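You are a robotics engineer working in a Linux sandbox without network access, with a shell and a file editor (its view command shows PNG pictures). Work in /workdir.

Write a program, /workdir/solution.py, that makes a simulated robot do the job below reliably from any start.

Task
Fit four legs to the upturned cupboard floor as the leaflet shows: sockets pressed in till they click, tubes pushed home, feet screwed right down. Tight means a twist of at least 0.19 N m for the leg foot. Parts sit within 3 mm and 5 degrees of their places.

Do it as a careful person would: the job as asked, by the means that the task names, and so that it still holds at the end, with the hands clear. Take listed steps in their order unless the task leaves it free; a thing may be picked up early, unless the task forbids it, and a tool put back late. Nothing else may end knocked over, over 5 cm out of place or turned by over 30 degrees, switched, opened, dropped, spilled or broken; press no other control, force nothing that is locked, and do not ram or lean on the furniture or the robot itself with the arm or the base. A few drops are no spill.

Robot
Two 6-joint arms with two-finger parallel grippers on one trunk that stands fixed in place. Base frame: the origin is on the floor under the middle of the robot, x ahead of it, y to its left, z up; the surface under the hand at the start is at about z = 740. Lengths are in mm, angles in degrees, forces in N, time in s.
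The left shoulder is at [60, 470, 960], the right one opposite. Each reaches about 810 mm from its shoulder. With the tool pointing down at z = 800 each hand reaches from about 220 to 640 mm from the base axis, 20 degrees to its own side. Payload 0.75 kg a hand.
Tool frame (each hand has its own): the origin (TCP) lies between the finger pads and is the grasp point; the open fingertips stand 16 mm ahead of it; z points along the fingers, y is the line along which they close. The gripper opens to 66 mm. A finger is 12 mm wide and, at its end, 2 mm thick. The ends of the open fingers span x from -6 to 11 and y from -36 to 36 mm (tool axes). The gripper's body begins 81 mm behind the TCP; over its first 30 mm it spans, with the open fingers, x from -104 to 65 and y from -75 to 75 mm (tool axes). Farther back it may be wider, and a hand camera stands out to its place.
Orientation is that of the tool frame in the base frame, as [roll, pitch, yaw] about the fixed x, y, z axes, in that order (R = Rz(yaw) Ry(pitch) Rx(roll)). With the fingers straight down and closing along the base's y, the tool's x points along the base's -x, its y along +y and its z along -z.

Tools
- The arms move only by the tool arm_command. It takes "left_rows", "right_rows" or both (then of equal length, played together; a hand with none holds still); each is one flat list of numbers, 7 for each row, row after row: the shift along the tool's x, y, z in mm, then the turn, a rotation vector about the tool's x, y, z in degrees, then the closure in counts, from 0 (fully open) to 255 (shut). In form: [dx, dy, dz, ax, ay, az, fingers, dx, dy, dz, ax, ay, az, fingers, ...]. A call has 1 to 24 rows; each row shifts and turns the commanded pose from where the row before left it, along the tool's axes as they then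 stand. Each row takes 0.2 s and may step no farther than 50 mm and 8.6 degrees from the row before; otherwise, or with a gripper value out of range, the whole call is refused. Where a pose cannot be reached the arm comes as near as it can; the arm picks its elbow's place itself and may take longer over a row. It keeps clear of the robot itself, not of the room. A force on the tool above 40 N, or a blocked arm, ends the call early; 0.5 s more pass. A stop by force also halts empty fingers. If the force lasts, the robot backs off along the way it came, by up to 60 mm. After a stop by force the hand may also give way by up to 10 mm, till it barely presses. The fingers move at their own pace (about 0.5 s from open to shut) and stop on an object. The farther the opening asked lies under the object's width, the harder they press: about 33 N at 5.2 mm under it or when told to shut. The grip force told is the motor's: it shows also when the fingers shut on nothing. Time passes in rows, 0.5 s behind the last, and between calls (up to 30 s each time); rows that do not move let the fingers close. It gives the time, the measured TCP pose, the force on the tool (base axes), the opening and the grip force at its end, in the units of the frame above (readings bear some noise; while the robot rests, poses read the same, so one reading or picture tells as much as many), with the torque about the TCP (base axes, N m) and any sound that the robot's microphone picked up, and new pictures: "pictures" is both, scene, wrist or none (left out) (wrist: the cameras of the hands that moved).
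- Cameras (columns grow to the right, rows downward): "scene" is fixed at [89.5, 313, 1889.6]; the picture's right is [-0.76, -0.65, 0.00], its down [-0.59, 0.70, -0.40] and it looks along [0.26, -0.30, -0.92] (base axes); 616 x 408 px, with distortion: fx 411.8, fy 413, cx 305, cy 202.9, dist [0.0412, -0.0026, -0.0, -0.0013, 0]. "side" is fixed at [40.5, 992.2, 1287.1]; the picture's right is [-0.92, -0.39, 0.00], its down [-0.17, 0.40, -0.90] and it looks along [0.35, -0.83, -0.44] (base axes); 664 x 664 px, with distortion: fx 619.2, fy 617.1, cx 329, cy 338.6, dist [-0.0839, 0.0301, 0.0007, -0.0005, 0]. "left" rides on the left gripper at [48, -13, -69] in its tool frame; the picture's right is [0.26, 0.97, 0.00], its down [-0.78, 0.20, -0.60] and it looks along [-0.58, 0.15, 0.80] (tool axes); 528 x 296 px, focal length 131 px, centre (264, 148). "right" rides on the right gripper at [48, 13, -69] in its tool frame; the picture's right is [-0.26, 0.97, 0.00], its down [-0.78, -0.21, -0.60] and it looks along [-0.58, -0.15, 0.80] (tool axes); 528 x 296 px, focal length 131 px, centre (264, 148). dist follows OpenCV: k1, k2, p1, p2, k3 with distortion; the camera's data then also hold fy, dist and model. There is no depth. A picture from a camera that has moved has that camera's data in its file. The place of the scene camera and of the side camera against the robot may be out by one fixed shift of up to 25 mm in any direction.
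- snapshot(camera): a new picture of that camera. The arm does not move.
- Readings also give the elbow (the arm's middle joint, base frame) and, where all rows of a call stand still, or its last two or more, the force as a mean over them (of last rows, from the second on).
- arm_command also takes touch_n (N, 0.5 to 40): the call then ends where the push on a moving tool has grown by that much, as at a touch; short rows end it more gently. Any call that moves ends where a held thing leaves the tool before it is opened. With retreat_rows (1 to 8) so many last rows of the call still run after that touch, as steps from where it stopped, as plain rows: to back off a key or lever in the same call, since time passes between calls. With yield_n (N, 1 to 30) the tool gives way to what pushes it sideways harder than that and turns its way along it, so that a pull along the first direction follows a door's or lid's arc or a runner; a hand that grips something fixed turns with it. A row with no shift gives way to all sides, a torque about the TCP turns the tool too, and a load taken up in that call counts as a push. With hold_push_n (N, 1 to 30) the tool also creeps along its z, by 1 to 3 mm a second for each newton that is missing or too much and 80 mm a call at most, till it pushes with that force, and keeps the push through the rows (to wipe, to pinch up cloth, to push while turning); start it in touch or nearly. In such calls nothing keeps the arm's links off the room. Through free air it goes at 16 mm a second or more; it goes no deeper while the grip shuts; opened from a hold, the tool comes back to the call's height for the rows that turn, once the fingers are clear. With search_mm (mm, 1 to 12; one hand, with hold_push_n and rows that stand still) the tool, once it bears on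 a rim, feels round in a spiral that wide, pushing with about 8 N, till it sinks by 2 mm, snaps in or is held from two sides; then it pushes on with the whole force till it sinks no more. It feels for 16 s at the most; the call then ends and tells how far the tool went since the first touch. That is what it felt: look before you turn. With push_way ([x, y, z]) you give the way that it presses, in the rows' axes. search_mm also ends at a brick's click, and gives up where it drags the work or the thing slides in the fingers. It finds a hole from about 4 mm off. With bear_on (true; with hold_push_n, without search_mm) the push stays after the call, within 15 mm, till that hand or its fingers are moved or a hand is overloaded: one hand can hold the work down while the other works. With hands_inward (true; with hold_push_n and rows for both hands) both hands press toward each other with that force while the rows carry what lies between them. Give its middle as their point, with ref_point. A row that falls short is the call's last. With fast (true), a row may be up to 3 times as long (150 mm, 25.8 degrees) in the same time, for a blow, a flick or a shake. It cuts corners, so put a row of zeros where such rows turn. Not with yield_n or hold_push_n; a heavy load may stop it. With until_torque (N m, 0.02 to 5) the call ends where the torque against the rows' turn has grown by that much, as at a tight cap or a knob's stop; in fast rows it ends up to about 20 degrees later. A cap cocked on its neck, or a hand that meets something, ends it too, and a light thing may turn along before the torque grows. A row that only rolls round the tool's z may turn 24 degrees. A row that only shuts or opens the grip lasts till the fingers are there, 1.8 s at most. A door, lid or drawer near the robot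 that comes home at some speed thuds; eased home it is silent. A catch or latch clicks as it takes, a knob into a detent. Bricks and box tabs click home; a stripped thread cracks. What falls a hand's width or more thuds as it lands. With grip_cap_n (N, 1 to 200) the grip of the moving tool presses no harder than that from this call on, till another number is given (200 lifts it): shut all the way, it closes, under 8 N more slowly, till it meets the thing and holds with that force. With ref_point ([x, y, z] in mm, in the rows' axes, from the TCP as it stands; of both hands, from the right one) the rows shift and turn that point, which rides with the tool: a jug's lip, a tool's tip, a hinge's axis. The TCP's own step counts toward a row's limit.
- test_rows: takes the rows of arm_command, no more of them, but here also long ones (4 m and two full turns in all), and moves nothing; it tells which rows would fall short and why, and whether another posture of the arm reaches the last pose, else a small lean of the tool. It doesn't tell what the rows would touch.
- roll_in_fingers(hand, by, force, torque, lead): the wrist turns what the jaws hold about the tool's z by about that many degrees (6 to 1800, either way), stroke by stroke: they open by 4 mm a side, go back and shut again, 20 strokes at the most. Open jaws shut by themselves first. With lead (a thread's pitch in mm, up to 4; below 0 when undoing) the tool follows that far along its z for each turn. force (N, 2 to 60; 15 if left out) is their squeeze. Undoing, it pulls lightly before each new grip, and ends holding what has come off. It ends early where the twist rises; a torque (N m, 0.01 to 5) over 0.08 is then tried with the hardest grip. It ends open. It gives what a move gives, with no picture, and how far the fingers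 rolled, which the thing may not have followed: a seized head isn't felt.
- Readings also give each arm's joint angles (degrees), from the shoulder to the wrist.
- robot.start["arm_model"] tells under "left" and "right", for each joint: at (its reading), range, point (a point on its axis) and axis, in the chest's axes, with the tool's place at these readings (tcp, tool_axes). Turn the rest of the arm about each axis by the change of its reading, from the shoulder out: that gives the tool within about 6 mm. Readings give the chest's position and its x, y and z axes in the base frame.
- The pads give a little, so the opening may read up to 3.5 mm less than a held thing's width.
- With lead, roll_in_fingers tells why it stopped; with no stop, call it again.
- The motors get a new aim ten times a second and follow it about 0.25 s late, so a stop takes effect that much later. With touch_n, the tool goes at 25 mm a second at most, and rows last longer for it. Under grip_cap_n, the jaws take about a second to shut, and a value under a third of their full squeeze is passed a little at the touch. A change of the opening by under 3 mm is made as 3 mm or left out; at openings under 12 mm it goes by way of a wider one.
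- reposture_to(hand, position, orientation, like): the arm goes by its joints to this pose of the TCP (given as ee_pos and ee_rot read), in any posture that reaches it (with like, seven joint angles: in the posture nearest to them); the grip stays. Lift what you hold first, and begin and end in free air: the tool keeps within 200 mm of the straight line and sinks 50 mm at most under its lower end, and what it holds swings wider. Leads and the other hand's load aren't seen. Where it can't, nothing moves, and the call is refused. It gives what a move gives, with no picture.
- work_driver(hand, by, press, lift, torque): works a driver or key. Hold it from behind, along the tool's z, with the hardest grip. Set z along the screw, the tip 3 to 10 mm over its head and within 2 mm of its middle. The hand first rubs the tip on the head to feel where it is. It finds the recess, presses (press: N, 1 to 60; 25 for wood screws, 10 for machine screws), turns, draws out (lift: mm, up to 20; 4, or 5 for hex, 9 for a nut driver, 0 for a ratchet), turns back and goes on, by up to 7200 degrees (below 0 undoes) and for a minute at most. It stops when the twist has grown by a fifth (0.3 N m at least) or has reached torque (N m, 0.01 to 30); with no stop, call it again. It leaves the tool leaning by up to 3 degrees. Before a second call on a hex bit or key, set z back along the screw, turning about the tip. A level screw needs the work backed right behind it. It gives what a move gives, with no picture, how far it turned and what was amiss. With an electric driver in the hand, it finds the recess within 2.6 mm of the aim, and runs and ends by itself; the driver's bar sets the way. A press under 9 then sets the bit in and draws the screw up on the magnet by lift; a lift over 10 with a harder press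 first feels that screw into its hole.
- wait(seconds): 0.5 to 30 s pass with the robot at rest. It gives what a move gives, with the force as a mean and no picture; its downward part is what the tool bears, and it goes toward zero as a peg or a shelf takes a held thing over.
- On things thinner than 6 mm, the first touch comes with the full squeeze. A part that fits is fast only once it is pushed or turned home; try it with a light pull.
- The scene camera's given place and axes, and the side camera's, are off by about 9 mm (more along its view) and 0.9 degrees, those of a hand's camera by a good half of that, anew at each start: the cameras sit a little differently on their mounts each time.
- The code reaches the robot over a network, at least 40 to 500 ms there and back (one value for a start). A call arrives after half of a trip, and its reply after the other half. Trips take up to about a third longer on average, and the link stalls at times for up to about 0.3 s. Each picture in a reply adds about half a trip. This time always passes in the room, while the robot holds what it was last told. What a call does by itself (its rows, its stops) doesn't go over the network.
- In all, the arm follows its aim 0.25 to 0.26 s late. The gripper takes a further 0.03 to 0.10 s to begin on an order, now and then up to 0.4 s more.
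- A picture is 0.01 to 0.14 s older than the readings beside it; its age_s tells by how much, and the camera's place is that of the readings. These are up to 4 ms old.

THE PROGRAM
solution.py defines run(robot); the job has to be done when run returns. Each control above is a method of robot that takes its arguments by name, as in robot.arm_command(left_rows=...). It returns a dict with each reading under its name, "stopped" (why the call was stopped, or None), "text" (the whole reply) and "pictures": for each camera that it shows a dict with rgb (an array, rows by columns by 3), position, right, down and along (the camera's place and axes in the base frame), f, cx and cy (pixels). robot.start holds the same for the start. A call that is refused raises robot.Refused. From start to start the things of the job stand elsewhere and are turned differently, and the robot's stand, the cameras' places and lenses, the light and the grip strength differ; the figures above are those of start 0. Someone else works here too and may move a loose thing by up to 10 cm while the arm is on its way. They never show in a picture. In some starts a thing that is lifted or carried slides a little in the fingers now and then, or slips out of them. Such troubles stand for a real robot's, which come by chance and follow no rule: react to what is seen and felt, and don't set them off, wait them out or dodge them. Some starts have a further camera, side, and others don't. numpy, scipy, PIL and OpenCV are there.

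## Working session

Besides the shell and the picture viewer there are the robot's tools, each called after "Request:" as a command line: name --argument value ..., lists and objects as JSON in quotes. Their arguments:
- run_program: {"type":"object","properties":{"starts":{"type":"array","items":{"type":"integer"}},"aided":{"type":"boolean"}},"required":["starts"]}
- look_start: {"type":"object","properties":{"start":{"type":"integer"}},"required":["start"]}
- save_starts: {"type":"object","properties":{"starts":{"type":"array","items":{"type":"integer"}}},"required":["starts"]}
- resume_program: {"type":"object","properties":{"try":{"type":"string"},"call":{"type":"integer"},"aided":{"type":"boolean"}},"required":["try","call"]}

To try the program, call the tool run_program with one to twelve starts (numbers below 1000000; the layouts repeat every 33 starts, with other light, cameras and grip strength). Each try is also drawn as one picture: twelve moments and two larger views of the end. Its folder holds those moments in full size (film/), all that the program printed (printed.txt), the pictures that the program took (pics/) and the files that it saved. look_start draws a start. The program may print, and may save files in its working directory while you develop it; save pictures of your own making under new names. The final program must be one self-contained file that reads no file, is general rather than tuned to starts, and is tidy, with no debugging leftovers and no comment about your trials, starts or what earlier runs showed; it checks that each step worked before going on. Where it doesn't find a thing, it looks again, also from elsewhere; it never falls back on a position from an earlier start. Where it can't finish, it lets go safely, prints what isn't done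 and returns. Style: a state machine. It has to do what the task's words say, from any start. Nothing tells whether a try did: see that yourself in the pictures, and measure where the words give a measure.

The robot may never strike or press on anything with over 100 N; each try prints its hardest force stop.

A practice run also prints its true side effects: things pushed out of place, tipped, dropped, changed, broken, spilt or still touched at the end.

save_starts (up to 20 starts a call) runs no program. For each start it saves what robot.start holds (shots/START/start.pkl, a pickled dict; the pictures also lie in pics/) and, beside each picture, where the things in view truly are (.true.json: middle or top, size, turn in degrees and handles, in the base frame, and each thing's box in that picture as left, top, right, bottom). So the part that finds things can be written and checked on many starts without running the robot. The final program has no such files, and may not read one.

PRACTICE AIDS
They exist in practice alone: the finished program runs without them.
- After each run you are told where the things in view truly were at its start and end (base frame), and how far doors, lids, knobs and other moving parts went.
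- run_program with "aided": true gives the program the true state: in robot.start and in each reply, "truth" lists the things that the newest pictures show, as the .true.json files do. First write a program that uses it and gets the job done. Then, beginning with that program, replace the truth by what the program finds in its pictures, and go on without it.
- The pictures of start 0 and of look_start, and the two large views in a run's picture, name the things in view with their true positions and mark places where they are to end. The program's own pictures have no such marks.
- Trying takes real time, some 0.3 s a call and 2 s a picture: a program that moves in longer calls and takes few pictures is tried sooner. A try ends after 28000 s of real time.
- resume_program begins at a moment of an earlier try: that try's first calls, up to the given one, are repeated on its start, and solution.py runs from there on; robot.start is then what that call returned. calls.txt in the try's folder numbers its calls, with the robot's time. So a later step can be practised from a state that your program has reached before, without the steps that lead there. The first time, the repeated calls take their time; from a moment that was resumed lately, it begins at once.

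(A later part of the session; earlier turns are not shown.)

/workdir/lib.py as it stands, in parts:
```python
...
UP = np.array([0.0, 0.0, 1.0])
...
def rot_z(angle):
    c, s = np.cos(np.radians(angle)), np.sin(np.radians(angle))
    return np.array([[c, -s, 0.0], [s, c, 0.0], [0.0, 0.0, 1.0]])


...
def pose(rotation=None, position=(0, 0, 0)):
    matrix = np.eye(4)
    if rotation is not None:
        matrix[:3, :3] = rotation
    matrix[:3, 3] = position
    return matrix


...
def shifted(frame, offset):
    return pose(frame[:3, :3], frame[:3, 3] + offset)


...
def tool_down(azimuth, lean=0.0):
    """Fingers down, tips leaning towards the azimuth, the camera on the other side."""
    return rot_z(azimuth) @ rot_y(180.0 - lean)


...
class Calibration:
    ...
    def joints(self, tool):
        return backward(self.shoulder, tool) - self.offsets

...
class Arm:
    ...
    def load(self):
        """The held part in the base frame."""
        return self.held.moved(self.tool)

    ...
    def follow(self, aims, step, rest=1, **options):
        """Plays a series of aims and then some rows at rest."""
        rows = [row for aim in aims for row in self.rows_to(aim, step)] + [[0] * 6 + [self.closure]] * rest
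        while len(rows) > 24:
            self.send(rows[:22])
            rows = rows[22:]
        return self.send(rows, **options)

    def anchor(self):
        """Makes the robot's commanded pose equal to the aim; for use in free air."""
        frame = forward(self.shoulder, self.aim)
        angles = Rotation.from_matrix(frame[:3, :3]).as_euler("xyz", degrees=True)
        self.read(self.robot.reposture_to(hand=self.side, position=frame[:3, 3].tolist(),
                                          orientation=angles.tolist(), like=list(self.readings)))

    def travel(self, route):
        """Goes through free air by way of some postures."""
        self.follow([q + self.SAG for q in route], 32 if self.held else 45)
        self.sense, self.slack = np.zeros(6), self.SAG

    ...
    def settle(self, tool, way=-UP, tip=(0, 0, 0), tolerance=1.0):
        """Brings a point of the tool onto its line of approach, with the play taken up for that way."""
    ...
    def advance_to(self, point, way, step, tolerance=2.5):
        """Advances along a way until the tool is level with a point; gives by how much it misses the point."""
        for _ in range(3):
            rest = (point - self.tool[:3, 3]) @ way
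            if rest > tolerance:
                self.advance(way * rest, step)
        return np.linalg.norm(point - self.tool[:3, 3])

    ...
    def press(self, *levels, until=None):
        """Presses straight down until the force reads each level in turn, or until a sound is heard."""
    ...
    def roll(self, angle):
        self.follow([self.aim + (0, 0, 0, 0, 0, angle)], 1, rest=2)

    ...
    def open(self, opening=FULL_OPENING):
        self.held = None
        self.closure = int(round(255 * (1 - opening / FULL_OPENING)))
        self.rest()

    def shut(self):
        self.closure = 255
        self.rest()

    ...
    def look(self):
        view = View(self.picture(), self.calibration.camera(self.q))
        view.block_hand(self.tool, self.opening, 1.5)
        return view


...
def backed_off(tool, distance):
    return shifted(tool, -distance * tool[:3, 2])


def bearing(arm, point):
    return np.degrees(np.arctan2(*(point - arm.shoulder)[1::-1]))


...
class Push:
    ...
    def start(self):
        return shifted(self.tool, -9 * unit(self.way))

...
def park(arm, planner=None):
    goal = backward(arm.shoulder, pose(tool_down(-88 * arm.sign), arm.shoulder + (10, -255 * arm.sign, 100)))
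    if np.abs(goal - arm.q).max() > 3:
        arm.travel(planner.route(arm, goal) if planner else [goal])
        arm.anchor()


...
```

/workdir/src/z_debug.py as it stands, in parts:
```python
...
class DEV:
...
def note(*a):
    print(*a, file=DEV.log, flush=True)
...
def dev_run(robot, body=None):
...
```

```bash
cd /workdir && cut -c1-230 runs/022_start0/printed.txt | head -60; cut -c1-230 runs/023_start0/printed.txt; tail -40 runs/023_start0/solution.py
```

```text
1 l press t335 P 361.8 218.9 894.4 z 0.1 -0.3 F 1.9 -1.3 29.4 M 0.11 0.03 -0.09 q6 -118.9 e6 0.1 gap 53.8  
      tube 361,221,823 y-11 t0 762-883 | sock 361,221,765 y-112 t0 745-786 | foot 362,221,878 y-43 t0 857-898 | pane 451,68,758 y-88 t0 740-776
2 l press t337 P 361.8 218.7 894.3 z 0.0 -0.4 F 1.9 -2.0 33.8 M 0.26 -0.08 0.00 q6 -118.9 e6 0.1 gap 53.8  
      tube 361,221,822 y-11 t0 762-883 | sock 361,221,765 y-112 t0 745-786 | foot 361,220,878 y-43 t0 857-898 | pane 451,68,758 y-88 t0 740-776
#### push side -0.4 rad 2.7 Fz 33.8 Mz 0.00 q6 -119 rel -32 tilt 0 0 [361.0, 220.0, 878.0] 
3 l roll40 t339 P 360.7 218.6 894.9 z -0.1 -0.5 F -3.7 2.2 1.6 M -0.05 -0.13 -0.12 q6 -100.2 e6 21.4 gap 53.8 stopped in row 5 (left hand): the torque grew by the amount asked; the commanded pose is now the measured one 
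      tube 362,221,823 y-22 t1 763-883 | sock 361,221,765 y-112 t0 745-786 | foot 362,220,878 y-62 t1 857-899 | pane 451,68,758 y-88 t0 740-776
#### T 0.08 side -0.7 rad -4.2 Fz 1.6 Mz -0.12 q6 -100 rel -40 tilt 1 0 [362.0, 220.0, 878.0] stopped in row 5 (left hand): the torque grew by the amount asked; the commanded pose is now the measured one
4 l press t341 P 361.0 218.4 894.4 z 0.0 -0.4 F 2.7 -2.4 30.8 M 0.28 0.14 0.01 q6 -100.7 e6 0.5 gap 53.8  
      tube 362,220,822 y-21 t1 762-883 | sock 361,221,765 y-112 t0 745-786 | foot 362,220,878 y-61 t1 857-899 | pane 451,68,758 y-88 t0 740-776
5 l press t343 P 360.9 218.4 894.4 z 0.0 -0.4 F 1.7 -1.5 31.5 M 0.15 0.06 -0.04 q6 -100.7 e6 0.5 gap 53.8  
      tube 362,221,822 y-21 t1 762-883 | sock 361,221,765 y-112 t0 745-786 | foot 361,220,878 y-61 t1 857-899 | pane 451,68,758 y-88 t0 740-776
#### push side -0.1 rad 2.2 Fz 31.5 Mz -0.04 q6 -101 rel -40 tilt 1 0 [361.0, 220.0, 878.0] 
6 l roll40 t345 P 360.2 218.7 894.8 z -0.3 -0.4 F -3.1 2.4 2.3 M -0.04 -0.10 -0.14 q6 -87.4 e6 27.2 gap 53.8 stopped in row 4 (left hand): the torque grew by the amount asked; the commanded pose is now the measured one 
      tube 361,221,823 y-34 t1 763-883 | sock 361,221,765 y-112 t0 745-786 | foot 361,220,878 y-75 t1 857-899 | pane 451,68,758 y-88 t0 740-776
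#### T 0.12 side -0.2 rad -3.9 Fz 2.3 Mz -0.14 q6 -87 rel -41 tilt 1 0 [361.0, 220.0, 878.0] stopped in row 4 (left hand): the torque grew by the amount asked; the commanded pose is now the measured one
7 l press t347 P 360.3 218.7 894.3 z -0.2 -0.4 F 2.1 -2.5 28.8 M 0.17 0.03 0.02 q6 -87.9 e6 0.5 gap 53.8  
      tube 361,221,823 y-34 t1 762-883 | sock 361,221,765 y-112 t0 745-786 | foot 361,220,878 y-74 t1 857-899 | pane 451,68,758 y-88 t0 740-776
8 l press t349 P 360.2 218.7 894.2 z -0.2 -0.4 F -0.3 0.0 32.9 M -0.11 -0.11 -0.07 q6 -87.8 e6 0.4 gap 53.8  
      tube 361,221,822 y-34 t1 762-883 | sock 361,221,765 y-112 t0 745-786 | foot 361,220,878 y-74 t1 857-899 | pane 451,68,758 y-88 t0 740-776
#### push side -0.2 rad -0.3 Fz 32.9 Mz -0.07 q6 -88 rel -40 tilt 1 0 [361.0, 220.0, 878.0] 
9 l roll40 t351 P 359.7 218.9 894.7 z -0.4 -0.3 F -2.8 2.7 1.2 M -0.06 -0.11 -0.15 q6 -74.7 e6 27.3 gap 53.8 stopped in row 4 (left hand): the torque grew by the amount asked; the commanded pose is now the measured one 
      tube 361,220,823 y-46 t1 763-883 | sock 361,221,765 y-112 t0 745-786 | foot 361,220,878 y-87 t1 857-899 | pane 451,68,758 y-88 t0 740-776
#### T 0.16 side 0.3 rad -3.9 Fz 1.2 Mz -0.15 q6 -75 rel -41 tilt 1 0 [361.0, 220.0, 878.0] stopped in row 4 (left hand): the torque grew by the amount asked; the commanded pose is now the measured one
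10 l press t353 P 359.7 219.0 894.3 z -0.3 -0.3 F -0.8 0.4 28.4 M -0.07 -0.19 -0.07 q6 -74.7 e6 0.1 gap 53.8  
      tube 361,220,823 y-46 t1 762-883 | sock 361,221,765 y-112 t0 745-786 | foot 361,220,878 y-87 t1 857-899 | pane 451,68,758 y-88 t0 740-776
11 l press t355 P 359.8 219.0 894.2 z -0.2 -0.3 F -0.6 0.6 32.2 M -0.06 -0.12 -0.06 q6 -74.8 e6 0.1 gap 53.8  
      tube 361,220,822 y-46 t1 762-883 | sock 361,221,765 y-112 t0 745-786 | foot 361,220,878 y-87 t1 857-899 | pane 451,68,758 y-88 t0 740-776
#### push side 0.1 rad -0.8 Fz 32.2 Mz -0.06 q6 -75 rel -41 tilt 1 0 [361.0, 220.0, 878.0] 
12 l roll40 t360 P 360.2 220.8 894.1 z -0.4 -0.0 F -2.5 2.1 35.7 M -0.07 -0.12 0.20 q6 -35.8 e6 1.2 gap 53.8  
      tube 362,221,822 y-83 t1 762-883 | sock 361,221,765 y-113 t0 745-786 | foot 362,220,877 y-126 t1 856-898 | pane 451,68,758 y-88 t0 740-776
#### T 0.19 side 0.0 rad -3.3 Fz 35.7 Mz 0.20 q6 -36 rel -43 tilt 1 0 [362.0, 220.0, 877.0] 
#### push side 0.0 rad -3.3 Fz 35.7 Mz 0.20 q6 -36 rel -43 tilt 1 0 [362.0, 220.0, 877.0] 
13 l roll40 t364 P 360.7 222.1 894.0 z -0.4 -0.0 F -1.7 2.1 33.4 M 0.09 -0.17 0.09 q6 4.4 e6 0.9 gap 53.8  
      tube 362,220,822 y-123 t1 762-883 | sock 361,221,765 y-114 t0 745-786 | foot 362,220,877 y-166 t1 857-898 | pane 451,68,758 y-88 t0 740-776
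#### T 0.22 side 0.5 rad -2.7 Fz 33.4 Mz 0.09 q6 4 rel -43 tilt 1 0 [362.0, 220.0, 877.0] 
#### push side 0.5 rad -2.7 Fz 33.4 Mz 0.09 q6 4 rel -43 tilt 1 0 [362.0, 220.0, 877.0] 
14 l roll40 t367 P 361.2 222.8 894.0 z -0.3 0.1 F -2.2 2.7 33.5 M 0.00 0.00 0.12 q6 44.2 e6 1.1 gap 53.8  
      tube 361,220,822 y-163 t1 762-883 | sock 361,221,765 y-115 t0 745-786 | foot 361,219,877 y154 t1 857-898 | pane 451,68,758 y-88 t0 740-776
#### T 0.26 side 0.7 rad -3.4 Fz 33.5 Mz 0.12 q6 44 rel -43 tilt 1 0 [361.0, 219.0, 877.0] 
15 l press t369 P 361.2 222.7 893.9 z -0.3 0.1 F 0.7 1.0 37.7 M 0.20 0.10 0.06 q6 44.8 e6 0.5 gap 53.8  
16 l grip t371 P 348.9 231.2 864.9 z -4.2 3.1 F 0.6 0.2 8.4 M -0.01 -0.09 0.02 q6 44.8 e6 0.5 gap 65.8  
17 l roll-164 t373 P 345.2 226.6 863.3 z -4.2 2.8 F -1.4 1.1 1.3 M -0.13 -0.12 -0.15 q6 -119.4 e6 -0.1 gap 66.0  
18 l grip t375 P 347.9 228.6 863.3 z -4.0 2.8 F 0.7 -0.7 0.5 M -0.12 -0.13 -0.11 q6 -119.7 e6 0.2 gap 48.1  
19 l  t376 P 346.4 226.0 863.3 z -2.0 4.9 F 0.9 -0.1 0.2 M -0.27 -0.19 -0.06 q6 -123.4 e6 -0.1 gap 47.2  
      tube 354,225,825 y-160 t6 763-888 | sock 359,222,766 y-114 t2 745-788 | foot 349,229,880 y157 t6 856-904 | pane 450,69,758 y-88 t0 740-776
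#### tilt 3 side 0.5 rad 0.8 Fz 0.2 Mz -0.06 q6 -123 rel -43 tilt 6 2 [349.0, 229.0, 880.0] 
20 l press t378 P 349.2 226.5 860.6 z -1.3 5.1 F 3.0 -1.3 23.3 M -0.07 -0.41 -0.01 q6 -123.8 e6 0.3 gap 45.8  
      tube 355,225,824 y-159 t5 762-886 | sock 359,222,766 y-114 t2 744-788 | foot 351,229,879 y157 t5 855-902 | pane 450,69,758 y-88 t0 740-776
21 l press t380 P 349.9 226.3 860.1 z -1.2 5.2 F 6.0 -3.3 29.8 M -0.08 -0.43 -0.10 q6 -123.8 e6 0.3 gap 45.6  
      tube 355,225,824 y-160 t5 762-885 | sock 359,222,766 y-114 t2 744-788 | foot 352,229,878 y157 t5 855-902 | pane 450,69,758 y-88 t0 740-776
22 l press t382 P 349.9 226.4 860.0 z -1.2 5.2 F 6.1 -3.2 31.2 M -0.09 -0.63 -0.16 q6 -123.8 e6 0.3 gap 45.5  
      tube 355,226,824 y-160 t5 762-885 | sock 359,222,766 y-114 t2 744-788 | foot 352,229,878 y157 t5 855-902 | pane 450,69,758 y-88 t0 740-776
#### push side 1.5 rad 6.7 Fz 31.2 Mz -0.16 q6 -124 rel -43 tilt 5 2 [352.0, 229.0, 878.0] 
23 l roll60 t384 P 352.2 228.2 860.7 z -1.1 5.2 F -0.9 1.0 1.7 M -0.03 -0.15 -0.13 q6 -114.0 e6 50.4 gap 45.5 stopped in row 3 (left hand): the torque grew by the amount asked; the commanded pose is now the measured one 
      tube 357,226,824 y-167 t5 763-886 | sock 359,222,766 y-115 t2 744-788 | foot 355,230,879 y148 t5 855-903 | pane 450,69,758 y-88 t0 740-776
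#### turn T 0.26 side 0.2 rad -1.3 Fz 1.7 Mz -0.13 q6 -114 rel -45 tilt 5 2 [355.0, 230.0, 879.0] stopped in row 3 (left hand): the torque grew by the amount asked; the commanded pose is now the measured one
24 l  t385 P 350.8 230.2 861.4 z -3.6 3.3 F 6.9 -3.0 0.1 M 0.07 -0.58 -0.12 q6 -114.6 e6 0.6 gap 45.5  
      tube 354,227,824 y-163 t6 763-886 | sock 355,222,766 y-114 t2 744-788 | foot 354,233,879 y152 t6 855-904 | pane 447,69,758 y-87 t0 740-776
#### up side 2.1 rad 7.2 Fz 0.1 Mz -0.12 q6 -115 rel -45 tilt 6 2 [354.0, 233.0, 879.0] 
1 l l t2 P 329.1 39.3 966.1 z 0.5 -0.4 F -0.5 -1.4 3.2 M 0.09 0.00 0.09 q6 -58.2 e6 0.2 gap 66.0  
2 r r t6 P 330.7 -228.6 930.7 z -0.1 49.7 F 4.7 1.6 -1.1 M -0.14 -0.01 -0.04 q6 -129.2 e6 0.1 gap 66.0  
      pane 460,59,758 y-90 t0 740-776
3 l l t8 P 328.4 39.9 962.0 z 0.1 -0.1 F -4.6 6.2 -1.0 M 0.01 0.09 0.12 q6 -13.7 e6 0.6 gap 66.0  
4 r v t9 P 330.4 -228.8 930.7 z -0.1 49.7 F 4.4 1.6 -0.6 M -0.15 0.00 -0.06 q6 -129.2 e6 0.1 gap 66.0  
      pane 460,59,758 y-90 t0 740-776
5 l l t12 P 329.5 39.2 961.8 z 0.3 -0.3 F 0.0 -1.7 1.1 M 0.01 0.05 0.10 q6 31.6 e6 0.4 gap 66.0  
6 r v t12 P 330.1 -228.9 930.4 z -0.1 49.7 F 3.4 1.5 -1.0 M -0.10 0.00 0.00 q6 -129.2 e6 0.1 gap 66.0  
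      pane 460,59,758 y-90 t0 740-776
7 l l t15 P 328.6 40.1 960.9 z -0.1 0.1 F -7.0 10.4 -3.1 M -0.09 -0.02 0.13 q6 76.8 e6 0.1 gap 66.0  
8 r v t16 P 329.9 -229.1 930.3 z -0.1 49.8 F 3.0 1.4 -0.5 M -0.12 0.03 -0.03 q6 -129.4 e6 0.3 gap 66.0  
      pane 460,59,758 y-90 t0 740-776
9 l l t18 P 329.2 39.7 961.2 z 0.1 0.1 F -1.9 0.9 0.6 M 0.04 0.09 0.11 q6 120.5 e6 0.4 gap 66.0  
10 r v t19 P 329.8 -229.2 930.3 z -0.1 49.8 F 2.2 1.2 -0.9 M -0.09 -0.02 -0.05 q6 -129.4 e6 0.3 gap 66.0  
      pane 460,59,758 y-90 t0 740-776
11 l l t22 P 329.2 39.7 961.0 z 0.1 -0.0 F -2.6 4.9 -1.4 M -0.09 -0.02 -0.11 q6 32.2 e6 -0.2 gap 66.0  
12 l grip t23 P 329.1 38.7 960.3 z -0.0 -0.3 F 1.6 -3.3 1.4 M 0.12 -0.01 -0.06 q6 32.1 e6 -0.2 gap 50.0  
      pane 460,59,758 y-90 t0 740-776
13 l grip t25 P 328.3 40.7 960.3 z -0.2 0.2 F -3.9 6.3 -1.5 M -0.12 -0.02 -0.13 q6 32.0 e6 -0.1 gap 38.0  
      pane 460,59,758 y-90 t0 740-776
14 l grip t26 P 328.8 41.0 960.8 z -0.1 0.3 F -6.3 9.8 -3.1 M -0.12 0.01 0.08 q6 32.0 e6 -0.1 gap 25.0  
      pane 460,59,758 y-90 t0 740-776
15 l grip t28 P 329.3 39.6 960.7 z 0.1 -0.1 F -0.7 0.1 0.3 M -0.09 0.02 0.04 q6 32.0 e6 -0.1 gap 0.0  
      pane 460,59,758 y-90 t0 740-776
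    def appr(s,p,R,n=4,tol=.7,**kw):
        p=np.array(p,float); qt=s.tik(p,R); up=s.tik(p+[0,0,10],R)-qt; up=np.where(up<0,-1,1)*np.maximum(abs(up),np.array([.6,1.8,1.4,.6,.9,.8]))
        qc=ik(s.S,*s.cmd)+qt-s.q
        s.goq(qc+up,'pre',still=0)
        for i in range(n):
            s.rows([fk(s.S,qc+up*k) for k in ((.6,1,1) if i else ())+(.7,.45,.25,.1,0)],'appr')
            pt,Rt=s.true()
            if np.linalg.norm((pt-p)[:2])<tol and abs(pt[2]-p[2])<2 and np.linalg.norm(lg(Rt.T@R))<.6: break
            qc=qc+qt-s.q
        if kw: s.rows([],'look',**kw)
    def sink(s,d,tag='sink',step=2,**kw):
        p,R=s.true(); q0=ik(s.S,*s.cmd); n=int(np.ceil(abs(d)/step)); qa=s.tik(p,R)
        return s.rows([fk(s.S,q0+s.tik(p-[0,0,d*(i+1)/n],R)-qa) for i in range(n)],tag,**kw)
    def roll(s,d,step=20,**kw):
        q=ik(s.S,*s.cmd); n=int(np.ceil(abs(d)/step))
        return s.rows([fk(s.S,q+[0,0,0,0,0,d*(i+1)/n]) for i in range(n)],'roll%d'%d,still=1,**kw)
    def press(s,f,tag='press',n=4,**kw):
        p,R,P,A=fk(s.S,s.q,1); t=np.array([A[i]@np.cross(p-P[i],[0,0,-f])/1000 for i in range(6)]); q0=ik(s.S,*s.cmd); d=t/np.array([6,6,6,2,2,1])
        return s.rows([fk(s.S,q0+d*(i+1)/n) for i in range(n)],tag,still=2,**kw)
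    def load(s,F,tag='load',n=4,**kw):
        p,R,P,A=fk(s.S,s.q,1); t=np.array([A[i]@np.cross(p-P[i],F)/1000 for i in range(6)]); q0=ik(s.S,*s.cmd); d=t/np.array([6,6,6,2,2,1])
        return s.rows([fk(s.S,q0+d*(i+1)/n) for i in range(n)],tag,still=2,**kw)
DB=np.array([.15,.4,.35,.12,.2,.25])
def save(robot): pickle.dump((robot.start,LOG),open('log.pkl','wb'))
def things(r,name):
    T=r['truth']; T=T if isinstance(T,list) else T['things']
    return [t for t in T if name in t['name']]
def near(r,name,p): return min(things(r,name),key=lambda t:np.linalg.norm((np.array(t['centre'])-p)[:2]))

def run(robot):
    L=Arm(robot,'left'); Rr=Arm(robot,'right')
    L.go([330,40,960],down(0,0),'l')
    Rr.go([330,-230,930],down(90,60),'r',pictures='both')
    for az in (-45,-90,-135,-180):
        L.go([330,40,960],down(az if az>-170 else -179,0),'l')
        Rr.rows([],'v',pictures='both')
    L.go([330,40,960],down(-90,0),'l')
    for g in (60,110,160,255):
        L.grip(g,pictures='both')
    save(robot)
```

```bash
cd /workdir && cat d2.py | head -20; cat build.sh; python3 -c "
import pickle
s=pickle.load(open('shots/0/start.pkl','rb'))
for j in s['arm_model']['left'].items(): print(j)
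" | cut -c1-300
cat > d3.py <<'E'
RESUME=('029_start13', 476, 'CHOOSE')
_b = backward
def backward(s, T):
    q = _b(s, T)
    if abs(q[3]) > 90: q[3] -= 180*np.sign(q[3]); q[4] = -q[4]; q[5] = (q[5] + 360) % 360 - 180
    return q
def rel(arm, hole, tag):
    ms = []
    for k in range(3):
        r = arm.follow([], 0, rest=1, **({'pictures': 'wrist'} if k == 2 else {})); ms.append(r[arm.side + '_moment'][2])
    T = {t['name'].split()[-1][:4]: t for t in DEV.truth if np.linalg.norm(np.array(t['centre'][:2]) - hole[:2]) < 25}
    y = {k: t['yaw'] for k, t in T.items()}
    note('#### %s q6 %.1f e6 %.2f M %s Fz %.1f' % (tag, arm.q[5], (arm.aim - arm.q)[5], np.round(ms, 2).tolist(), arm.force[2]), y, 'rel %.1f' % ((y.get('foot', 0) - y.get('tube', 0)) % 360), arm.heard)
def body(job, state):
    L, R = job.arms; w = job.world; sk = job.skills
    foot = np.array([454.0, -71.0, 877.4]); park(R, job.planner)
    hole = np.array([454.0, -71.0, 834.0])
    T = pose(tool_down(bearing(L, hole), 88), hole)
    L.open(); L.travel([L.calibration.joints(shifted(backed_off(T, 60), UP * 170))]); L.anchor()
    L.travel([L.calibration.joints(shifted(backed_off(T, 60), UP * z)) for z in (110, 50, 5)])
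    L.settle(backed_off(T, 50), T[:3, 2], tolerance=1.5); L.look()
    L.advance_to(T[:3, 3], T[:3, 2], 5); L.look()
    L.shut(); L.look()
    tool = pose(tool_down(bearing(R, foot)) @ rot_z(-40), foot + UP * 17.5)
    R.travel([R.calibration.joints(shifted(tool, UP * 150)), R.calibration.joints(shifted(tool, UP * 40))])
    R.settle(backed_off(tool, 27), tolerance=0.8); R.advance_to(tool[:3, 3], -UP, 5)
    R.roll(-6); rel(R, hole, 'free-'); R.roll(6); rel(R, hole, 'free+')
    R.shut(); R.press(10); rel(R, hole, 'start')
    for a in [-3] * 4 + [-10, -10] + [4] * 4 + [3] * 14:
        R.roll(a); rel(R, hole, 'roll %d' % a)
        if 'crack' in R.heard: break
def run(robot): dev_run(robot, body)
E
./build.sh dev d3.py
```

```text
RESUME=('025_start9',114)
def body(job,state):
    try: job.skills.pick(job.grasp)
    except Trouble as t: print(t)
    arm=job.grasp.arm
    arm.look(); arm.advance(UP*30,8); arm.look(); print(arm.opening)
def run(robot): dev_run(robot,body)
#!/bin/bash
# build.sh lib  -> lib.py (all modules) ; build.sh dev FILE -> solution.py with hooks ; build.sh final
cd /workdir
cat src/[a-y]_*.py > lib.py
if [ "$1" = dev ]; then cat lib.py src/z_debug.py $2 > solution.py; fi
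if [ "$1" = final ]; then cp lib.py solution.py; fi
('at', [61.77, 26.1, 0.0, 52.3, 0.08, 102.93, 61.42])
('range', [[-175.0, 175.0], [-104.0, 70.0], [0.0, 0.0], [2.0, 178.0], [-175.0, 175.0], [-105.0, 126.0], [-175.0, 175.0]])
('point', [[60.0, 470.0, -48.1], [60.0, 470.0, 0.0], [60.0, 470.0, 0.0], [147.7, 306.6, 243.2], [240.4, 134.0, 283.4], [286.7, 47.7, 303.5], [285.5, 49.7, 198.8]])
('axis', [[0.0, 0.0, -1.0], [0.8811, 0.473, 0.0], [0.0, 0.0, 0.0], [0.8811, 0.473, 0.0], [-0.4633, 0.8631, -0.2011], [0.8812, 0.4728, -0.0013], [0.0121, -0.0198, 0.9997]])
('slides', [False, False, False, False, False, False, False])
('tcp', [284.4, 51.6, 103.9])
('tool_axes', [[-0.9999, 0.0055, 0.0114], [0.0057, 0.9998, 0.0197], [-0.0113, 0.0198, -0.9997]])
```

Request:
resume_program --try "029_start13" --call 476 --aided true

```text
start 13: the program ran to its end; ended at 1239 s after 127 calls; force stops 0; side effects: leg tube2 is still touched; leg foot4 is still touched; picture: runs/030_start13/film.png
truly, at the start (base frame, mm): leg tube middle [283.0, -228.0, 800.0], turned 2.0 degrees; leg tube middle [425.0, -230.0, 800.0], turned -90.0 degrees; leg tube middle [513.0, -230.0, 800.0], turned -90.0 degrees; leg tube middle [638.0, -108.0, 800.0], turned -168.0 degrees; leg socket middle [317.0, 458.0, 760.0], turned 92.0 degrees; leg foot middle [455.0, 571.0, 760.0], turned 130.0 degrees; leg socket middle [425.0, 345.0, 763.0], turned -90.0 degrees; leg foot middle [765.0, 308.0, 760.0], turned 155.0 degrees; leg socket middle [513.0, 345.0, 763.0], turned -90.0 degrees; leg foot middle [443.0, -405.0, 760.0], turned 106.0 degrees; leg socket middle [540.0, 467.0, 760.0], turned -135.0 degrees; leg foot middle [553.0, -317.0, 760.0], turned 66.0 degrees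; cupboard floor panel middle [460.0, 59.0, 758.0], turned -90.0 degrees
truly, at the end (base frame, mm): leg tube middle [282.0, -76.0, 823.0], turned 17.0 degrees; leg tube middle [449.0, -74.0, 823.0], turned 66.0 degrees; leg tube middle [279.0, 214.0, 823.0], turned -61.0 degrees; leg tube middle [449.0, 216.0, 823.0], turned 177.0 degrees; leg socket middle [451.0, -74.0, 766.0], turned -30.0 degrees; leg foot middle [455.0, 571.0, 760.0], turned 130.0 degrees; leg socket middle [279.0, 214.0, 765.0], turned -100.0 degrees; leg foot middle [765.0, 308.0, 760.0], turned 155.0 degrees; leg socket middle [282.0, -76.0, 766.0], turned -136.0 degrees; leg foot middle [443.0, -405.0, 760.0], turned 106.0 degrees; leg socket middle [449.0, 216.0, 765.0], turned 135.0 degrees; leg foot middle [447.0, -74.0, 878.0], turned -123.0 degrees; cupboard floor panel middle [365.0, 59.0, 758.0], turned -89.0 degrees; leaflet middle [807.0, 25.0, 873.0], turned -82.0 degrees
end t1239 calls 603 legs [2, 2, 2, 3]
```

```bash
cd /workdir && grep "####" runs/030_start13/log.txt | cut -c1-200; grep -v "####\|<rel\| rel<\|follow" runs/030_start13/log.txt | head -32 | cut -c1-170
```

```text
#### free- q6 -44.6 e6 -0.59 M [-0.1, -0.08, -0.12] Fz 2.2 {'tube': 77.0, 'sock': -30.0, 'foot': -99.0} rel 184.0 snap
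#### free+ q6 -39.8 e6 0.60 M [0.1, 0.12, 0.1] Fz 0.8 {'tube': 77.0, 'sock': -30.0, 'foot': -99.0} rel 184.0 snap
#### start q6 -39.4 e6 0.10 M [0.15, 0.13, 0.13] Fz 10.5 {'tube': 77.0, 'sock': -30.0, 'foot': -99.0} rel 184.0 snap
#### roll -3 q6 -41.6 e6 -0.76 M [-0.34, -0.29, -0.27] Fz 10.5 {'tube': 77.0, 'sock': -30.0, 'foot': -97.0} rel 186.0 snap
#### roll -3 q6 -44.9 e6 -0.43 M [-0.27, -0.27, -0.25] Fz 6.4 {'tube': 77.0, 'sock': -30.0, 'foot': -93.0} rel 190.0 snap
#### roll -3 q6 -47.7 e6 -0.65 M [-0.23, -0.22, -0.22] Fz 10.8 {'tube': 77.0, 'sock': -30.0, 'foot': -91.0} rel 192.0 snap
#### roll -3 q6 -50.7 e6 -0.60 M [-0.25, -0.2, -0.24] Fz 10.8 {'tube': 77.0, 'sock': -30.0, 'foot': -88.0} rel 195.0 snap
#### roll -10 q6 -60.7 e6 -0.66 M [-0.18, -0.17, -0.17] Fz 11.3 {'tube': 77.0, 'sock': -30.0, 'foot': -78.0} rel 205.0 snap
#### roll -10 q6 -71.0 e6 -0.36 M [-0.18, -0.11, -0.15] Fz 10.6 {'tube': 77.0, 'sock': -30.0, 'foot': -67.0} rel 216.0 snap
#### roll 4 q6 -67.4 e6 0.09 M [0.15, 0.13, 0.12] Fz 6.9 {'tube': 77.0, 'sock': -30.0, 'foot': -71.0} rel 212.0 snap
#### roll 4 q6 -63.6 e6 0.27 M [0.17, 0.15, 0.14] Fz 9.2 {'tube': 77.0, 'sock': -30.0, 'foot': -75.0} rel 208.0 snap
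#### roll 4 q6 -59.9 e6 0.60 M [0.15, 0.18, 0.18] Fz 10.3 {'tube': 77.0, 'sock': -30.0, 'foot': -79.0} rel 204.0 snap
#### roll 4 q6 -55.9 e6 0.58 M [0.15, 0.15, 0.13] Fz 10.5 {'tube': 77.0, 'sock': -30.0, 'foot': -83.0} rel 200.0 snap
#### roll 3 q6 -52.8 e6 0.49 M [0.18, 0.19, 0.22] Fz 9.5 {'tube': 77.0, 'sock': -30.0, 'foot': -86.0} rel 197.0 snap
#### roll 3 q6 -49.7 e6 0.36 M [0.24, 0.21, 0.21] Fz 9.8 {'tube': 77.0, 'sock': -30.0, 'foot': -89.0} rel 194.0 snap
#### roll 3 q6 -47.1 e6 0.77 M [0.28, 0.29, 0.27] Fz 9.2 {'tube': 77.0, 'sock': -30.0, 'foot': -91.0} rel 192.0 snap
#### roll 3 q6 -44.2 e6 0.88 M [0.3, 0.28, 0.25] Fz 5.1 {'tube': 77.0, 'sock': -30.0, 'foot': -94.0} rel 189.0 snap
#### roll 3 q6 -41.0 e6 0.66 M [0.36, 0.37, 0.35] Fz 8.6 {'tube': 77.0, 'sock': -30.0, 'foot': -97.0} rel 186.0 snap
#### roll 3 q6 -38.3 e6 0.95 M [0.41, 0.39, 0.37] Fz 10.2 {'tube': 77.0, 'sock': -30.0, 'foot': -100.0} rel 183.0 snap
#### roll 3 q6 -35.4 e6 1.09 M [0.46, 0.45, 0.45] Fz 10.1 {'tube': 77.0, 'sock': -30.0, 'foot': -103.0} rel 180.0 snap
#### roll 3 q6 -32.3 e6 1.00 M [0.48, 0.45, 0.46] Fz 10.5 {'tube': 77.0, 'sock': -30.0, 'foot': -106.0} rel 177.0 snap
#### roll 3 q6 -29.4 e6 1.11 M [0.44, 0.42, 0.47] Fz 5.7 {'tube': 77.0, 'sock': -30.0, 'foot': -109.0} rel 174.0 snap
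#### roll 3 q6 -26.4 e6 1.11 M [0.49, 0.47, 0.45] Fz 5.4 {'tube': 77.0, 'sock': -30.0, 'foot': -112.0} rel 171.0 snap
#### roll 3 q6 -23.8 e6 1.47 M [0.71, 0.7, 0.66] Fz 9.3 {'tube': 75.0, 'sock': -30.0, 'foot': -114.0} rel 171.0 snap
#### roll 3 q6 -20.6 e6 1.30 M [0.55, 0.53, 0.5] Fz 5.1 {'tube': 72.0, 'sock': -30.0, 'foot': -117.0} rel 171.0 snap
#### roll 3 q6 -17.7 e6 1.42 M [0.66, 0.63, 0.58] Fz 5.1 {'tube': 69.0, 'sock': -30.0, 'foot': -120.0} rel 171.0 snap
#### roll 3 q6 -14.4 e6 1.11 M [0.69, 0.59, 0.6] Fz 6.6 {'tube': 66.0, 'sock': -30.0, 'foot': -123.0} rel 171.0 snap
 477 1061.7 r travel<park                P   76.1 -214.3 1062.0 z  -0.1  -0.6 q6   -0 F   1.4   5.6   3.1 M  0.10 e [ 0.3 -1.1 -0.1  0.1  0.0  0.2] g 65.7  
 478 1062.9 r anchor<park                P   75.9 -215.1 1062.2 z  -0.1  -0.6 q6   -0 F   1.5   5.5   2.3 M  0.10 e [ 0.3 -0.9 -0.1  0.1 -0.0  0.2] g 65.7  
 479 1064.2 l rest<open                  P   76.5  215.2 1059.8 z   1.9  -0.4 q6    0 F  -0.1   1.1  -0.3 M  0.03 e [ 0.0 -0.3 -0.5  0.0  0.0 -0.1] g 66.0  
 480 1067.9 l travel<body                P  417.1  -17.9 1003.7 z  33.9 -46.1 q6   -5 F  -3.4   7.0   2.2 M -0.05 e [-0.1 -0.2 -1.4  0.2 -0.4 -0.1] g 66.0  
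 481 1069.1 l anchor<body                P  418.5  -18.9 1004.8 z  34.0 -46.1 q6   -5 F  -4.1   7.0   2.2 M -0.05 e [-0.1 -0.4 -1.0  0.3 -0.3 -0.2] g 66.0  
 482 1071.2 l travel<body                P  418.0  -19.8 840.5 z  33.8 -46.2 q6   -5 F  -4.0   5.5   6.0 M  0.00 e [-0.1 -0.5 -1.0 -0.1 -0.3 -0.1] g 66.0  
 483 1073.5 l hook<settle                P  423.9  -33.0 834.0 z  33.6 -46.4 q6   -6 F  -4.9   6.0   4.4 M  0.04 e [ 0.2 -0.6 -0.8  0.0 -0.2  0.5] g 66.0  
 484 1075.2 l trim<settle                P  426.1  -31.7 834.4 z  34.1 -46.0 q6   -5 F  -2.9   3.7   4.1 M -0.06 e [ 0.2 -0.6 -0.7  0.0 -0.8  0.4] g 66.0  
 485 1076.3 l look<body                  P  426.2  -31.8 834.5 z  34.2 -45.9 q6   -5 F  -2.9   3.9   3.6 M -0.08 e [ 0.3 -0.6 -0.7  0.2 -0.8  0.3] g 66.0  
       TRUE tube(452,-75,823.0 t0 y77) sock(453,-75,765.5 t0 y-30) foot(452,-75,878.5 t0 y-98) pane(366,58,758.0 t0 y-89)
 486 1080.3 l advance<advance_to         P  454.0  -69.8 832.1 z  34.3 -45.9 q6   -5 F  -6.3   7.6   6.4 M -0.04 e [ 0.3 -0.7 -0.9  0.3 -0.0 -0.1] g 66.0  
 487 1081.4 l look<body                  P  454.1  -69.9 832.2 z  34.2 -46.0 q6   -5 F  -5.0   7.3   5.0 M -0.03 e [ 0.2 -0.7 -0.9  0.1 -0.0  0.1] g 66.0  
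       TRUE tube(452,-75,823.0 t0 y77) sock(453,-75,765.5 t0 y-30) foot(452,-75,878.5 t0 y-98) pane(366,58,758.0 t0 y-89)
 488 1083.2 l rest<shut                  P  455.4  -69.5 832.0 z  34.2 -46.0 q6   -5 F  -5.1   6.5   4.7 M  0.04 e [ 0.1 -0.7 -0.7 -0.1 -0.2  0.2] g 31.8  
 489 1084.3 l look<body                  P  455.6  -69.6 832.0 z  34.2 -46.0 q6   -5 F  -4.8   6.0   4.0 M  0.06 e [ 0.1 -0.7 -0.7 -0.1 -0.2  0.2] g 31.8  
       TRUE tube(450,-76,824.0 t4 y77) sock(452,-75,765.5 t0 y-30) foot(447,-78,879.0 t4 y-98) pane(366,58,758.0 t0 y-89)
 490 1088.5 r travel<body                P  454.7  -72.3 923.8 z  -0.9  -0.9 q6  -39 F  13.0  12.7   0.7 M -0.10 e [ 0.1 -2.2  0.1 -0.0 -0.3 -0.2] g 65.7  
 491 1091.4 r hook<settle                P  453.9  -71.2 927.8 z   0.7   0.7 q6  -40 F   4.0   4.3   1.8 M  0.12 e [ 0.3 -0.7 -0.7  0.1  0.4  0.2] g 65.7  
 492 1093.9 r hook<settle                P  453.9  -70.5 926.0 z   0.3   0.2 q6  -40 F   1.7   0.1   3.3 M  0.09 e [ 0.3 -0.4 -0.6  0.2  0.4  0.5] g 65.7  
 493 1096.2 r hook<settle                P  453.7  -71.2 921.0 z  -0.3  -0.1 q6  -39 F  -2.2  -3.5   1.3 M  0.12 e [ 0.3 -0.6 -0.3  0.0  0.0  0.1] g 65.7  
 494 1098.8 r advance<advance_to         P  453.4  -71.3 897.1 z  -0.2  -0.0 q6  -39 F   1.0   0.5   2.9 M  0.05 e [ 0.3 -0.3 -0.5  0.0  0.0  0.1] g 65.7  
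 495 1100.5 r roll<body                  P  453.4  -71.1 893.9 z  -0.1  -0.1 q6  -45 F   2.4   1.9   2.6 M -0.11 e [ 0.2 -0.4 -0.8  0.1  0.5 -0.6] g 65.7  
       TRUE tube(451,-76,824.0 t3 y77) sock(452,-75,765.5 t0 y-30) foot(449,-79,879.0 t3 y-99) pane(366,58,758.0 t0 y-89)
 499 1105.5 r roll<body                  P  452.3  -71.3 893.2 z  -0.3  -0.2 q6  -40 F  -2.2  -2.8   0.5 M  0.12 e [ 0.2 -0.4 -1.0  0.1  0.4  0.6] g 65.7  
       TRUE tube(451,-76,824.0 t3 y77) sock(452,-75,765.5 t0 y-30) foot(449,-78,879.0 t3 y-99) pane(366,58,758.0 t0 y-89)
 503 1111.1 r rest<shut                  P  451.6  -70.7 892.6 z  -0.5  -0.4 q6  -39 F  -1.1  -1.8   2.7 M  0.06 e [ 0.1 -0.7 -0.5  0.1 -0.0  0.3] g 53.4  
 504 1113.0 r press<body                 P  451.6  -70.6 892.4 z  -0.5  -0.4 q6  -39 F   3.1   1.9   9.9 M  0.14 e [0.3 0.1 0.1 0.0 0.0 0.1] g 53.4  
       TRUE tube(451,-76,823.0 t2 y77) sock(452,-75,765.5 t0 y-30) foot(449,-78,878.0 t3 y-99) pane(366,58,758.0 t0 y-89)
 508 1118.0 r roll<body                  P  451.5  -70.4 892.3 z  -0.4  -0.4 q6  -41 F   4.0   4.5  11.0 M -0.37 e [ 0.3  0.1 -0.0  0.1  0.2 -0.9] g 53.4  
       TRUE tube(451,-76,823.0 t2 y77) sock(452,-75,765.5 t0 y-30) foot(449,-78,878.0 t2 y-97) pane(366,58,758.0 t0 y-89)
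 512 1123.0 r roll<body                  P  451.7  -70.3 892.0 z  -0.5  -0.5 q6  -45 F  -7.1  -6.9   6.5 M -0.28 e [ 0.3 -0.1  0.3  0.1 -0.1 -0.5] g 53.4  
       TRUE tube(451,-76,823.0 t2 y77) sock(452,-75,765.5 t0 y-30) foot(450,-77,878.0 t2 y-93) pane(366,58,758.0 t0 y-89)
```

```bash
cd /workdir && awk '/=== PICK call 38[0-9]/{f=1} f' runs/029_start0/log.txt | head -24 | cut -c1-180; echo ------9; awk '/=== PICK call 20[0-9]/{f=1} f' runs/029_start9/log.txt | head -22 | cut -c1-180
```

```text
=== PICK call 383 t 744 left foot(554.2,474.2,756.4 t0.0) pitch 0 open 66 -> hole 2
 384  745.0 l rest<open                  P  285.3  211.6 909.0 z  -0.2   0.9 q6   -6 F   0.0   1.0  -4.6 M -0.06 e [-0.2 -1.2 -0.8 -0.3 -0.3 -0.0] g 66.0  
 385  748.8 l travel<go                  P  557.2  476.9 830.6 z   0.5   0.3 q6   -1 F   0.1   0.0   3.4 M  0.03 e [-0.2 -0.8  0.3 -0.3 -0.2  0.2] g 66.0  
 386  749.7 l look<approach              P  557.0  476.8 830.3 z   0.4   0.3 q6   -1 F  -0.1   0.2   2.6 M -0.01 e [-0.2 -0.8  0.3 -0.3 -0.3  0.2] g 66.0  
       TRUE foot(551,469,760.5 t0 y-7)
       find_parts 0.4s sock(554.8,477.0,765.6 t33.6) foot(521.4,569.3,757.6 t0.5)
 387  751.8 l travel<go                  P  552.8  427.3 944.8 z  -1.7  14.9 q6  -13 F   1.1   0.3  -4.5 M -0.14 e [-0.3 -2.0 -1.2  0.2  0.5 -0.5] g 66.0  
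 388  752.7 l look<look_at               P  552.8  427.3 945.7 z  -1.7  14.9 q6  -13 F   1.5  -0.0  -4.0 M -0.09 e [-0.3 -2.0 -1.1  0.2  0.4 -0.6] g 66.0  
       TRUE foot(551,469,760.5 t0 y-7)
 389  754.5 l travel<go                  P  552.2  526.7 948.7 z  -1.1 -14.9 q6   11 F  -1.9  -0.9  -3.8 M  0.12 e [-0.3 -2.0 -0.6 -0.2  0.1  0.3] g 66.0  
 390  755.4 l look<look_at               P  552.3  526.5 949.1 z  -1.1 -14.9 q6   11 F  -1.2  -0.0  -3.9 M  0.05 e [-0.3 -2.0 -0.5 -0.2 -0.0  0.4] g 66.0  
       TRUE foot(551,469,760.5 t0 y-7) foot(520,565,760.5 t0 y-49)
       see_panel 0.2s None
       find_parts 0.9s foot(552.7,475.8,756.1 t0.3) foot(520.7,571.1,756.1 t0.9)
=== CHOOSE call 390 t 755 
=== PICK call 390 t 755 left foot(552.7,475.8,756.1 t0.0) pitch 0 open 66 -> hole 2
 391  757.7 l rest<open                  P  552.5  526.4 949.9 z  -1.0 -14.9 q6   11 F  -0.4  -0.3  -3.4 M  0.11 e [-0.3 -1.9 -0.5 -0.2 -0.0  0.4] g 66.0  
 392  759.4 l travel<go                  P  553.3  476.7 830.4 z   0.5   0.0 q6   -1 F   1.4   0.4   2.9 M -0.06 e [-0.1 -0.4 -0.5 -0.0  0.2 -0.1] g 66.0  
 393  760.3 l look<approach              P  553.0  476.7 830.1 z   0.4   0.0 q6   -1 F   1.8   0.2   3.2 M -0.06 e [-0.1 -0.4 -0.5 -0.0  0.1 -0.1] g 66.0  
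       TRUE foot(551,469,760.5 t0 y-7)
       find_parts 0.5s sock(554.6,476.9,765.8 t32.5) foot(521.2,569.1,757.6 t0.7)
 394  762.6 l travel<go                  P  551.1  430.1 947.3 z  -2.0  14.9 q6  -14 F  -0.7   0.7  -4.5 M -0.13 e [-0.4 -2.1 -0.7  0.2 -0.2 -0.5] g 66.0  
 395  763.5 l look<look_at               P  551.2  430.1 947.6 z  -1.9  14.9 q6  -14 F   0.2   0.2  -4.3 M -0.10 e [-0.4 -2.0 -0.8  0.2 -0.1 -0.5] g 66.0  
       TRUE foot(551,469,760.5 t0 y-7)
------9
=== PICK call 209 t 461 left sock(720.3,299.3,756.3 t0.0) pitch 30 open 60 -> sock(440.0,-60.0,778.5 t0.0)
 210  464.1 r travel<park                P   76.2 -225.6 1060.3 z   1.5  -3.8 q6    0 F   0.8   6.1   2.6 M -0.13 e [-0.0 -0.9 -0.4 -0.1  0.4 -0.6] g 57.7  
 211  465.2 r anchor<park                P   76.3 -226.9 1060.8 z   1.5  -4.1 q6    0 F  -0.8   3.9  -0.2 M -0.11 e [ 0.0 -0.9 -0.3 -0.1 -0.0 -0.4] g 57.7  
 212  466.4 l rest<open                  P   62.5  220.0 1059.9 z  -2.0   0.1 q6   -0 F  -0.2  -0.2   0.2 M  0.05 e [ 0.1 -0.3 -0.6 -0.2  0.1  0.3] g 60.1  
 213  472.0 l travel<go                  P  689.3  309.4 820.5 z  27.0  -7.3 q6   -2 F -14.2   5.2   2.5 M -0.04 e [-0.2 -0.2 -1.6  0.2 -0.2 -0.2] g 60.1  
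 214  473.0 l look<approach              P  690.0  309.2 820.2 z  27.1  -7.3 q6   -2 F -14.4   4.3   1.9 M -0.03 e [-0.2 -0.4 -1.4  0.2 -0.1 -0.2] g 60.1  
       TRUE sock(721,309,760.5 t0 y45) pane(440,0,758.0 t0 y-90)
       find_parts 0.2s sock(720.3,298.9,758.9 t0.4)
 215  475.9 l hook<settle                P  707.2  301.2 800.1 z  27.8  -7.6 q6   -3 F  -8.3   2.1   2.6 M  0.07 e [ 0.1 -0.6 -1.0  0.4  0.1 -0.1] g 60.1  
 216  476.9 l look<pick                  P  707.3  301.2 800.0 z  27.8  -7.6 q6   -2 F  -7.3   1.8   2.4 M  0.04 e [ 0.1 -0.7 -1.0  0.4  0.1 -0.1] g 60.1  
       TRUE sock(721,309,760.5 t0 y45) pane(440,0,758.0 t0 y-90)
       align_part sock(720.1,298.9,759.6 t0.4) 77 1.00
 217  479.6 l advance<advance_to         P  718.4  298.9 776.6 z  27.7  -7.5 q6   -2 F -18.7   4.7   3.4 M  0.01 e [ 0.0 -0.2 -2.0  0.4  0.5 -0.3] g 60.1  
 218  481.0 l rest<shut                  P  718.9  299.5 776.7 z  27.6  -7.3 q6   -3 F -16.0   4.0   3.1 M  0.05 e [-0.0 -0.4 -1.5  0.1  0.2 -0.1] g 48.0  
!!! TROUBLE the fingers did not close on the socket as they should
=== RECOVER call 218 t 481 
 219  482.2 l relax<get_clear            P  719.0  299.5 776.7 z  27.6  -7.3 q6   -3 F   8.4  -2.1   0.4 M  0.01 e [-0.2 -1.2 -0.4  0.3 -0.2 -0.4] g 48.0  
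 220  483.4 l rest<get_clear             P  718.9  299.5 776.7 z  27.6  -7.3 q6   -3 F   8.3  -1.7  -0.0 M  0.01 e [-0.2 -1.2 -0.5  0.2 -0.1 -0.4] g 48.0  
 221  485.3 l rest<open                  P  718.5  299.5 776.3 z  27.6  -7.2 q6   -3 F   4.9  -0.6  -0.2 M -0.07 e [-0.2 -1.2 -0.5  0.1 -0.2 -0.3] g 64.2  
 222  486.6 l travel<get_clear           P  693.2  305.8 799.5 z  26.5  -6.9 q6   -3 F  17.0  -4.6  -4.2 M -0.07 e [ 0.0 -2.2 -0.4 -0.0  0.2  0.0] g 64.2  
 223  487.7 l anchor<get_clear           P  693.0  305.8 799.7 z  26.5  -6.9 q6   -3 F  16.4  -4.0  -4.6 M -0.01 e [ 0.0 -2.2 -0.5 -0.0  0.2  0.0] g 64.2  
 224  492.0 l travel<go                  P  367.0   52.4 972.1 z   8.3 -11.3 q6   -3 F   7.6  -9.7   0.8 M -0.05 e [ 0.0 -1.9 -0.2 -0.0  0.0 -0.2] g 64.2  
```

```bash
cd /workdir && awk '/=== PICK call 11[0-9]/{f=1} f' runs/029_start18/log.txt | head -24 | cut -c1-180; python3 rv.py 029_18 105 124 && cp v/a.png v/b.png && python3 rv.py 029_9 215 302 && python3 -c "
import cv2,numpy as np
a=cv2.imread('/workdir/v/a.png');b=cv2.imread('/workdir/v/b.png');cv2.imwrite('/workdir/v/b.png',np.vstack([b,a]))"; python3 rv.py 029_8 329 510 && python3 -c "
import cv2,numpy as np
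a=cv2.imread('/workdir/v/a.png');b=cv2.imread('/workdir/v/b.png');cv2.imwrite('/workdir/v/a.png',np.vstack([b,a]))"
```

```text
(no output)
```

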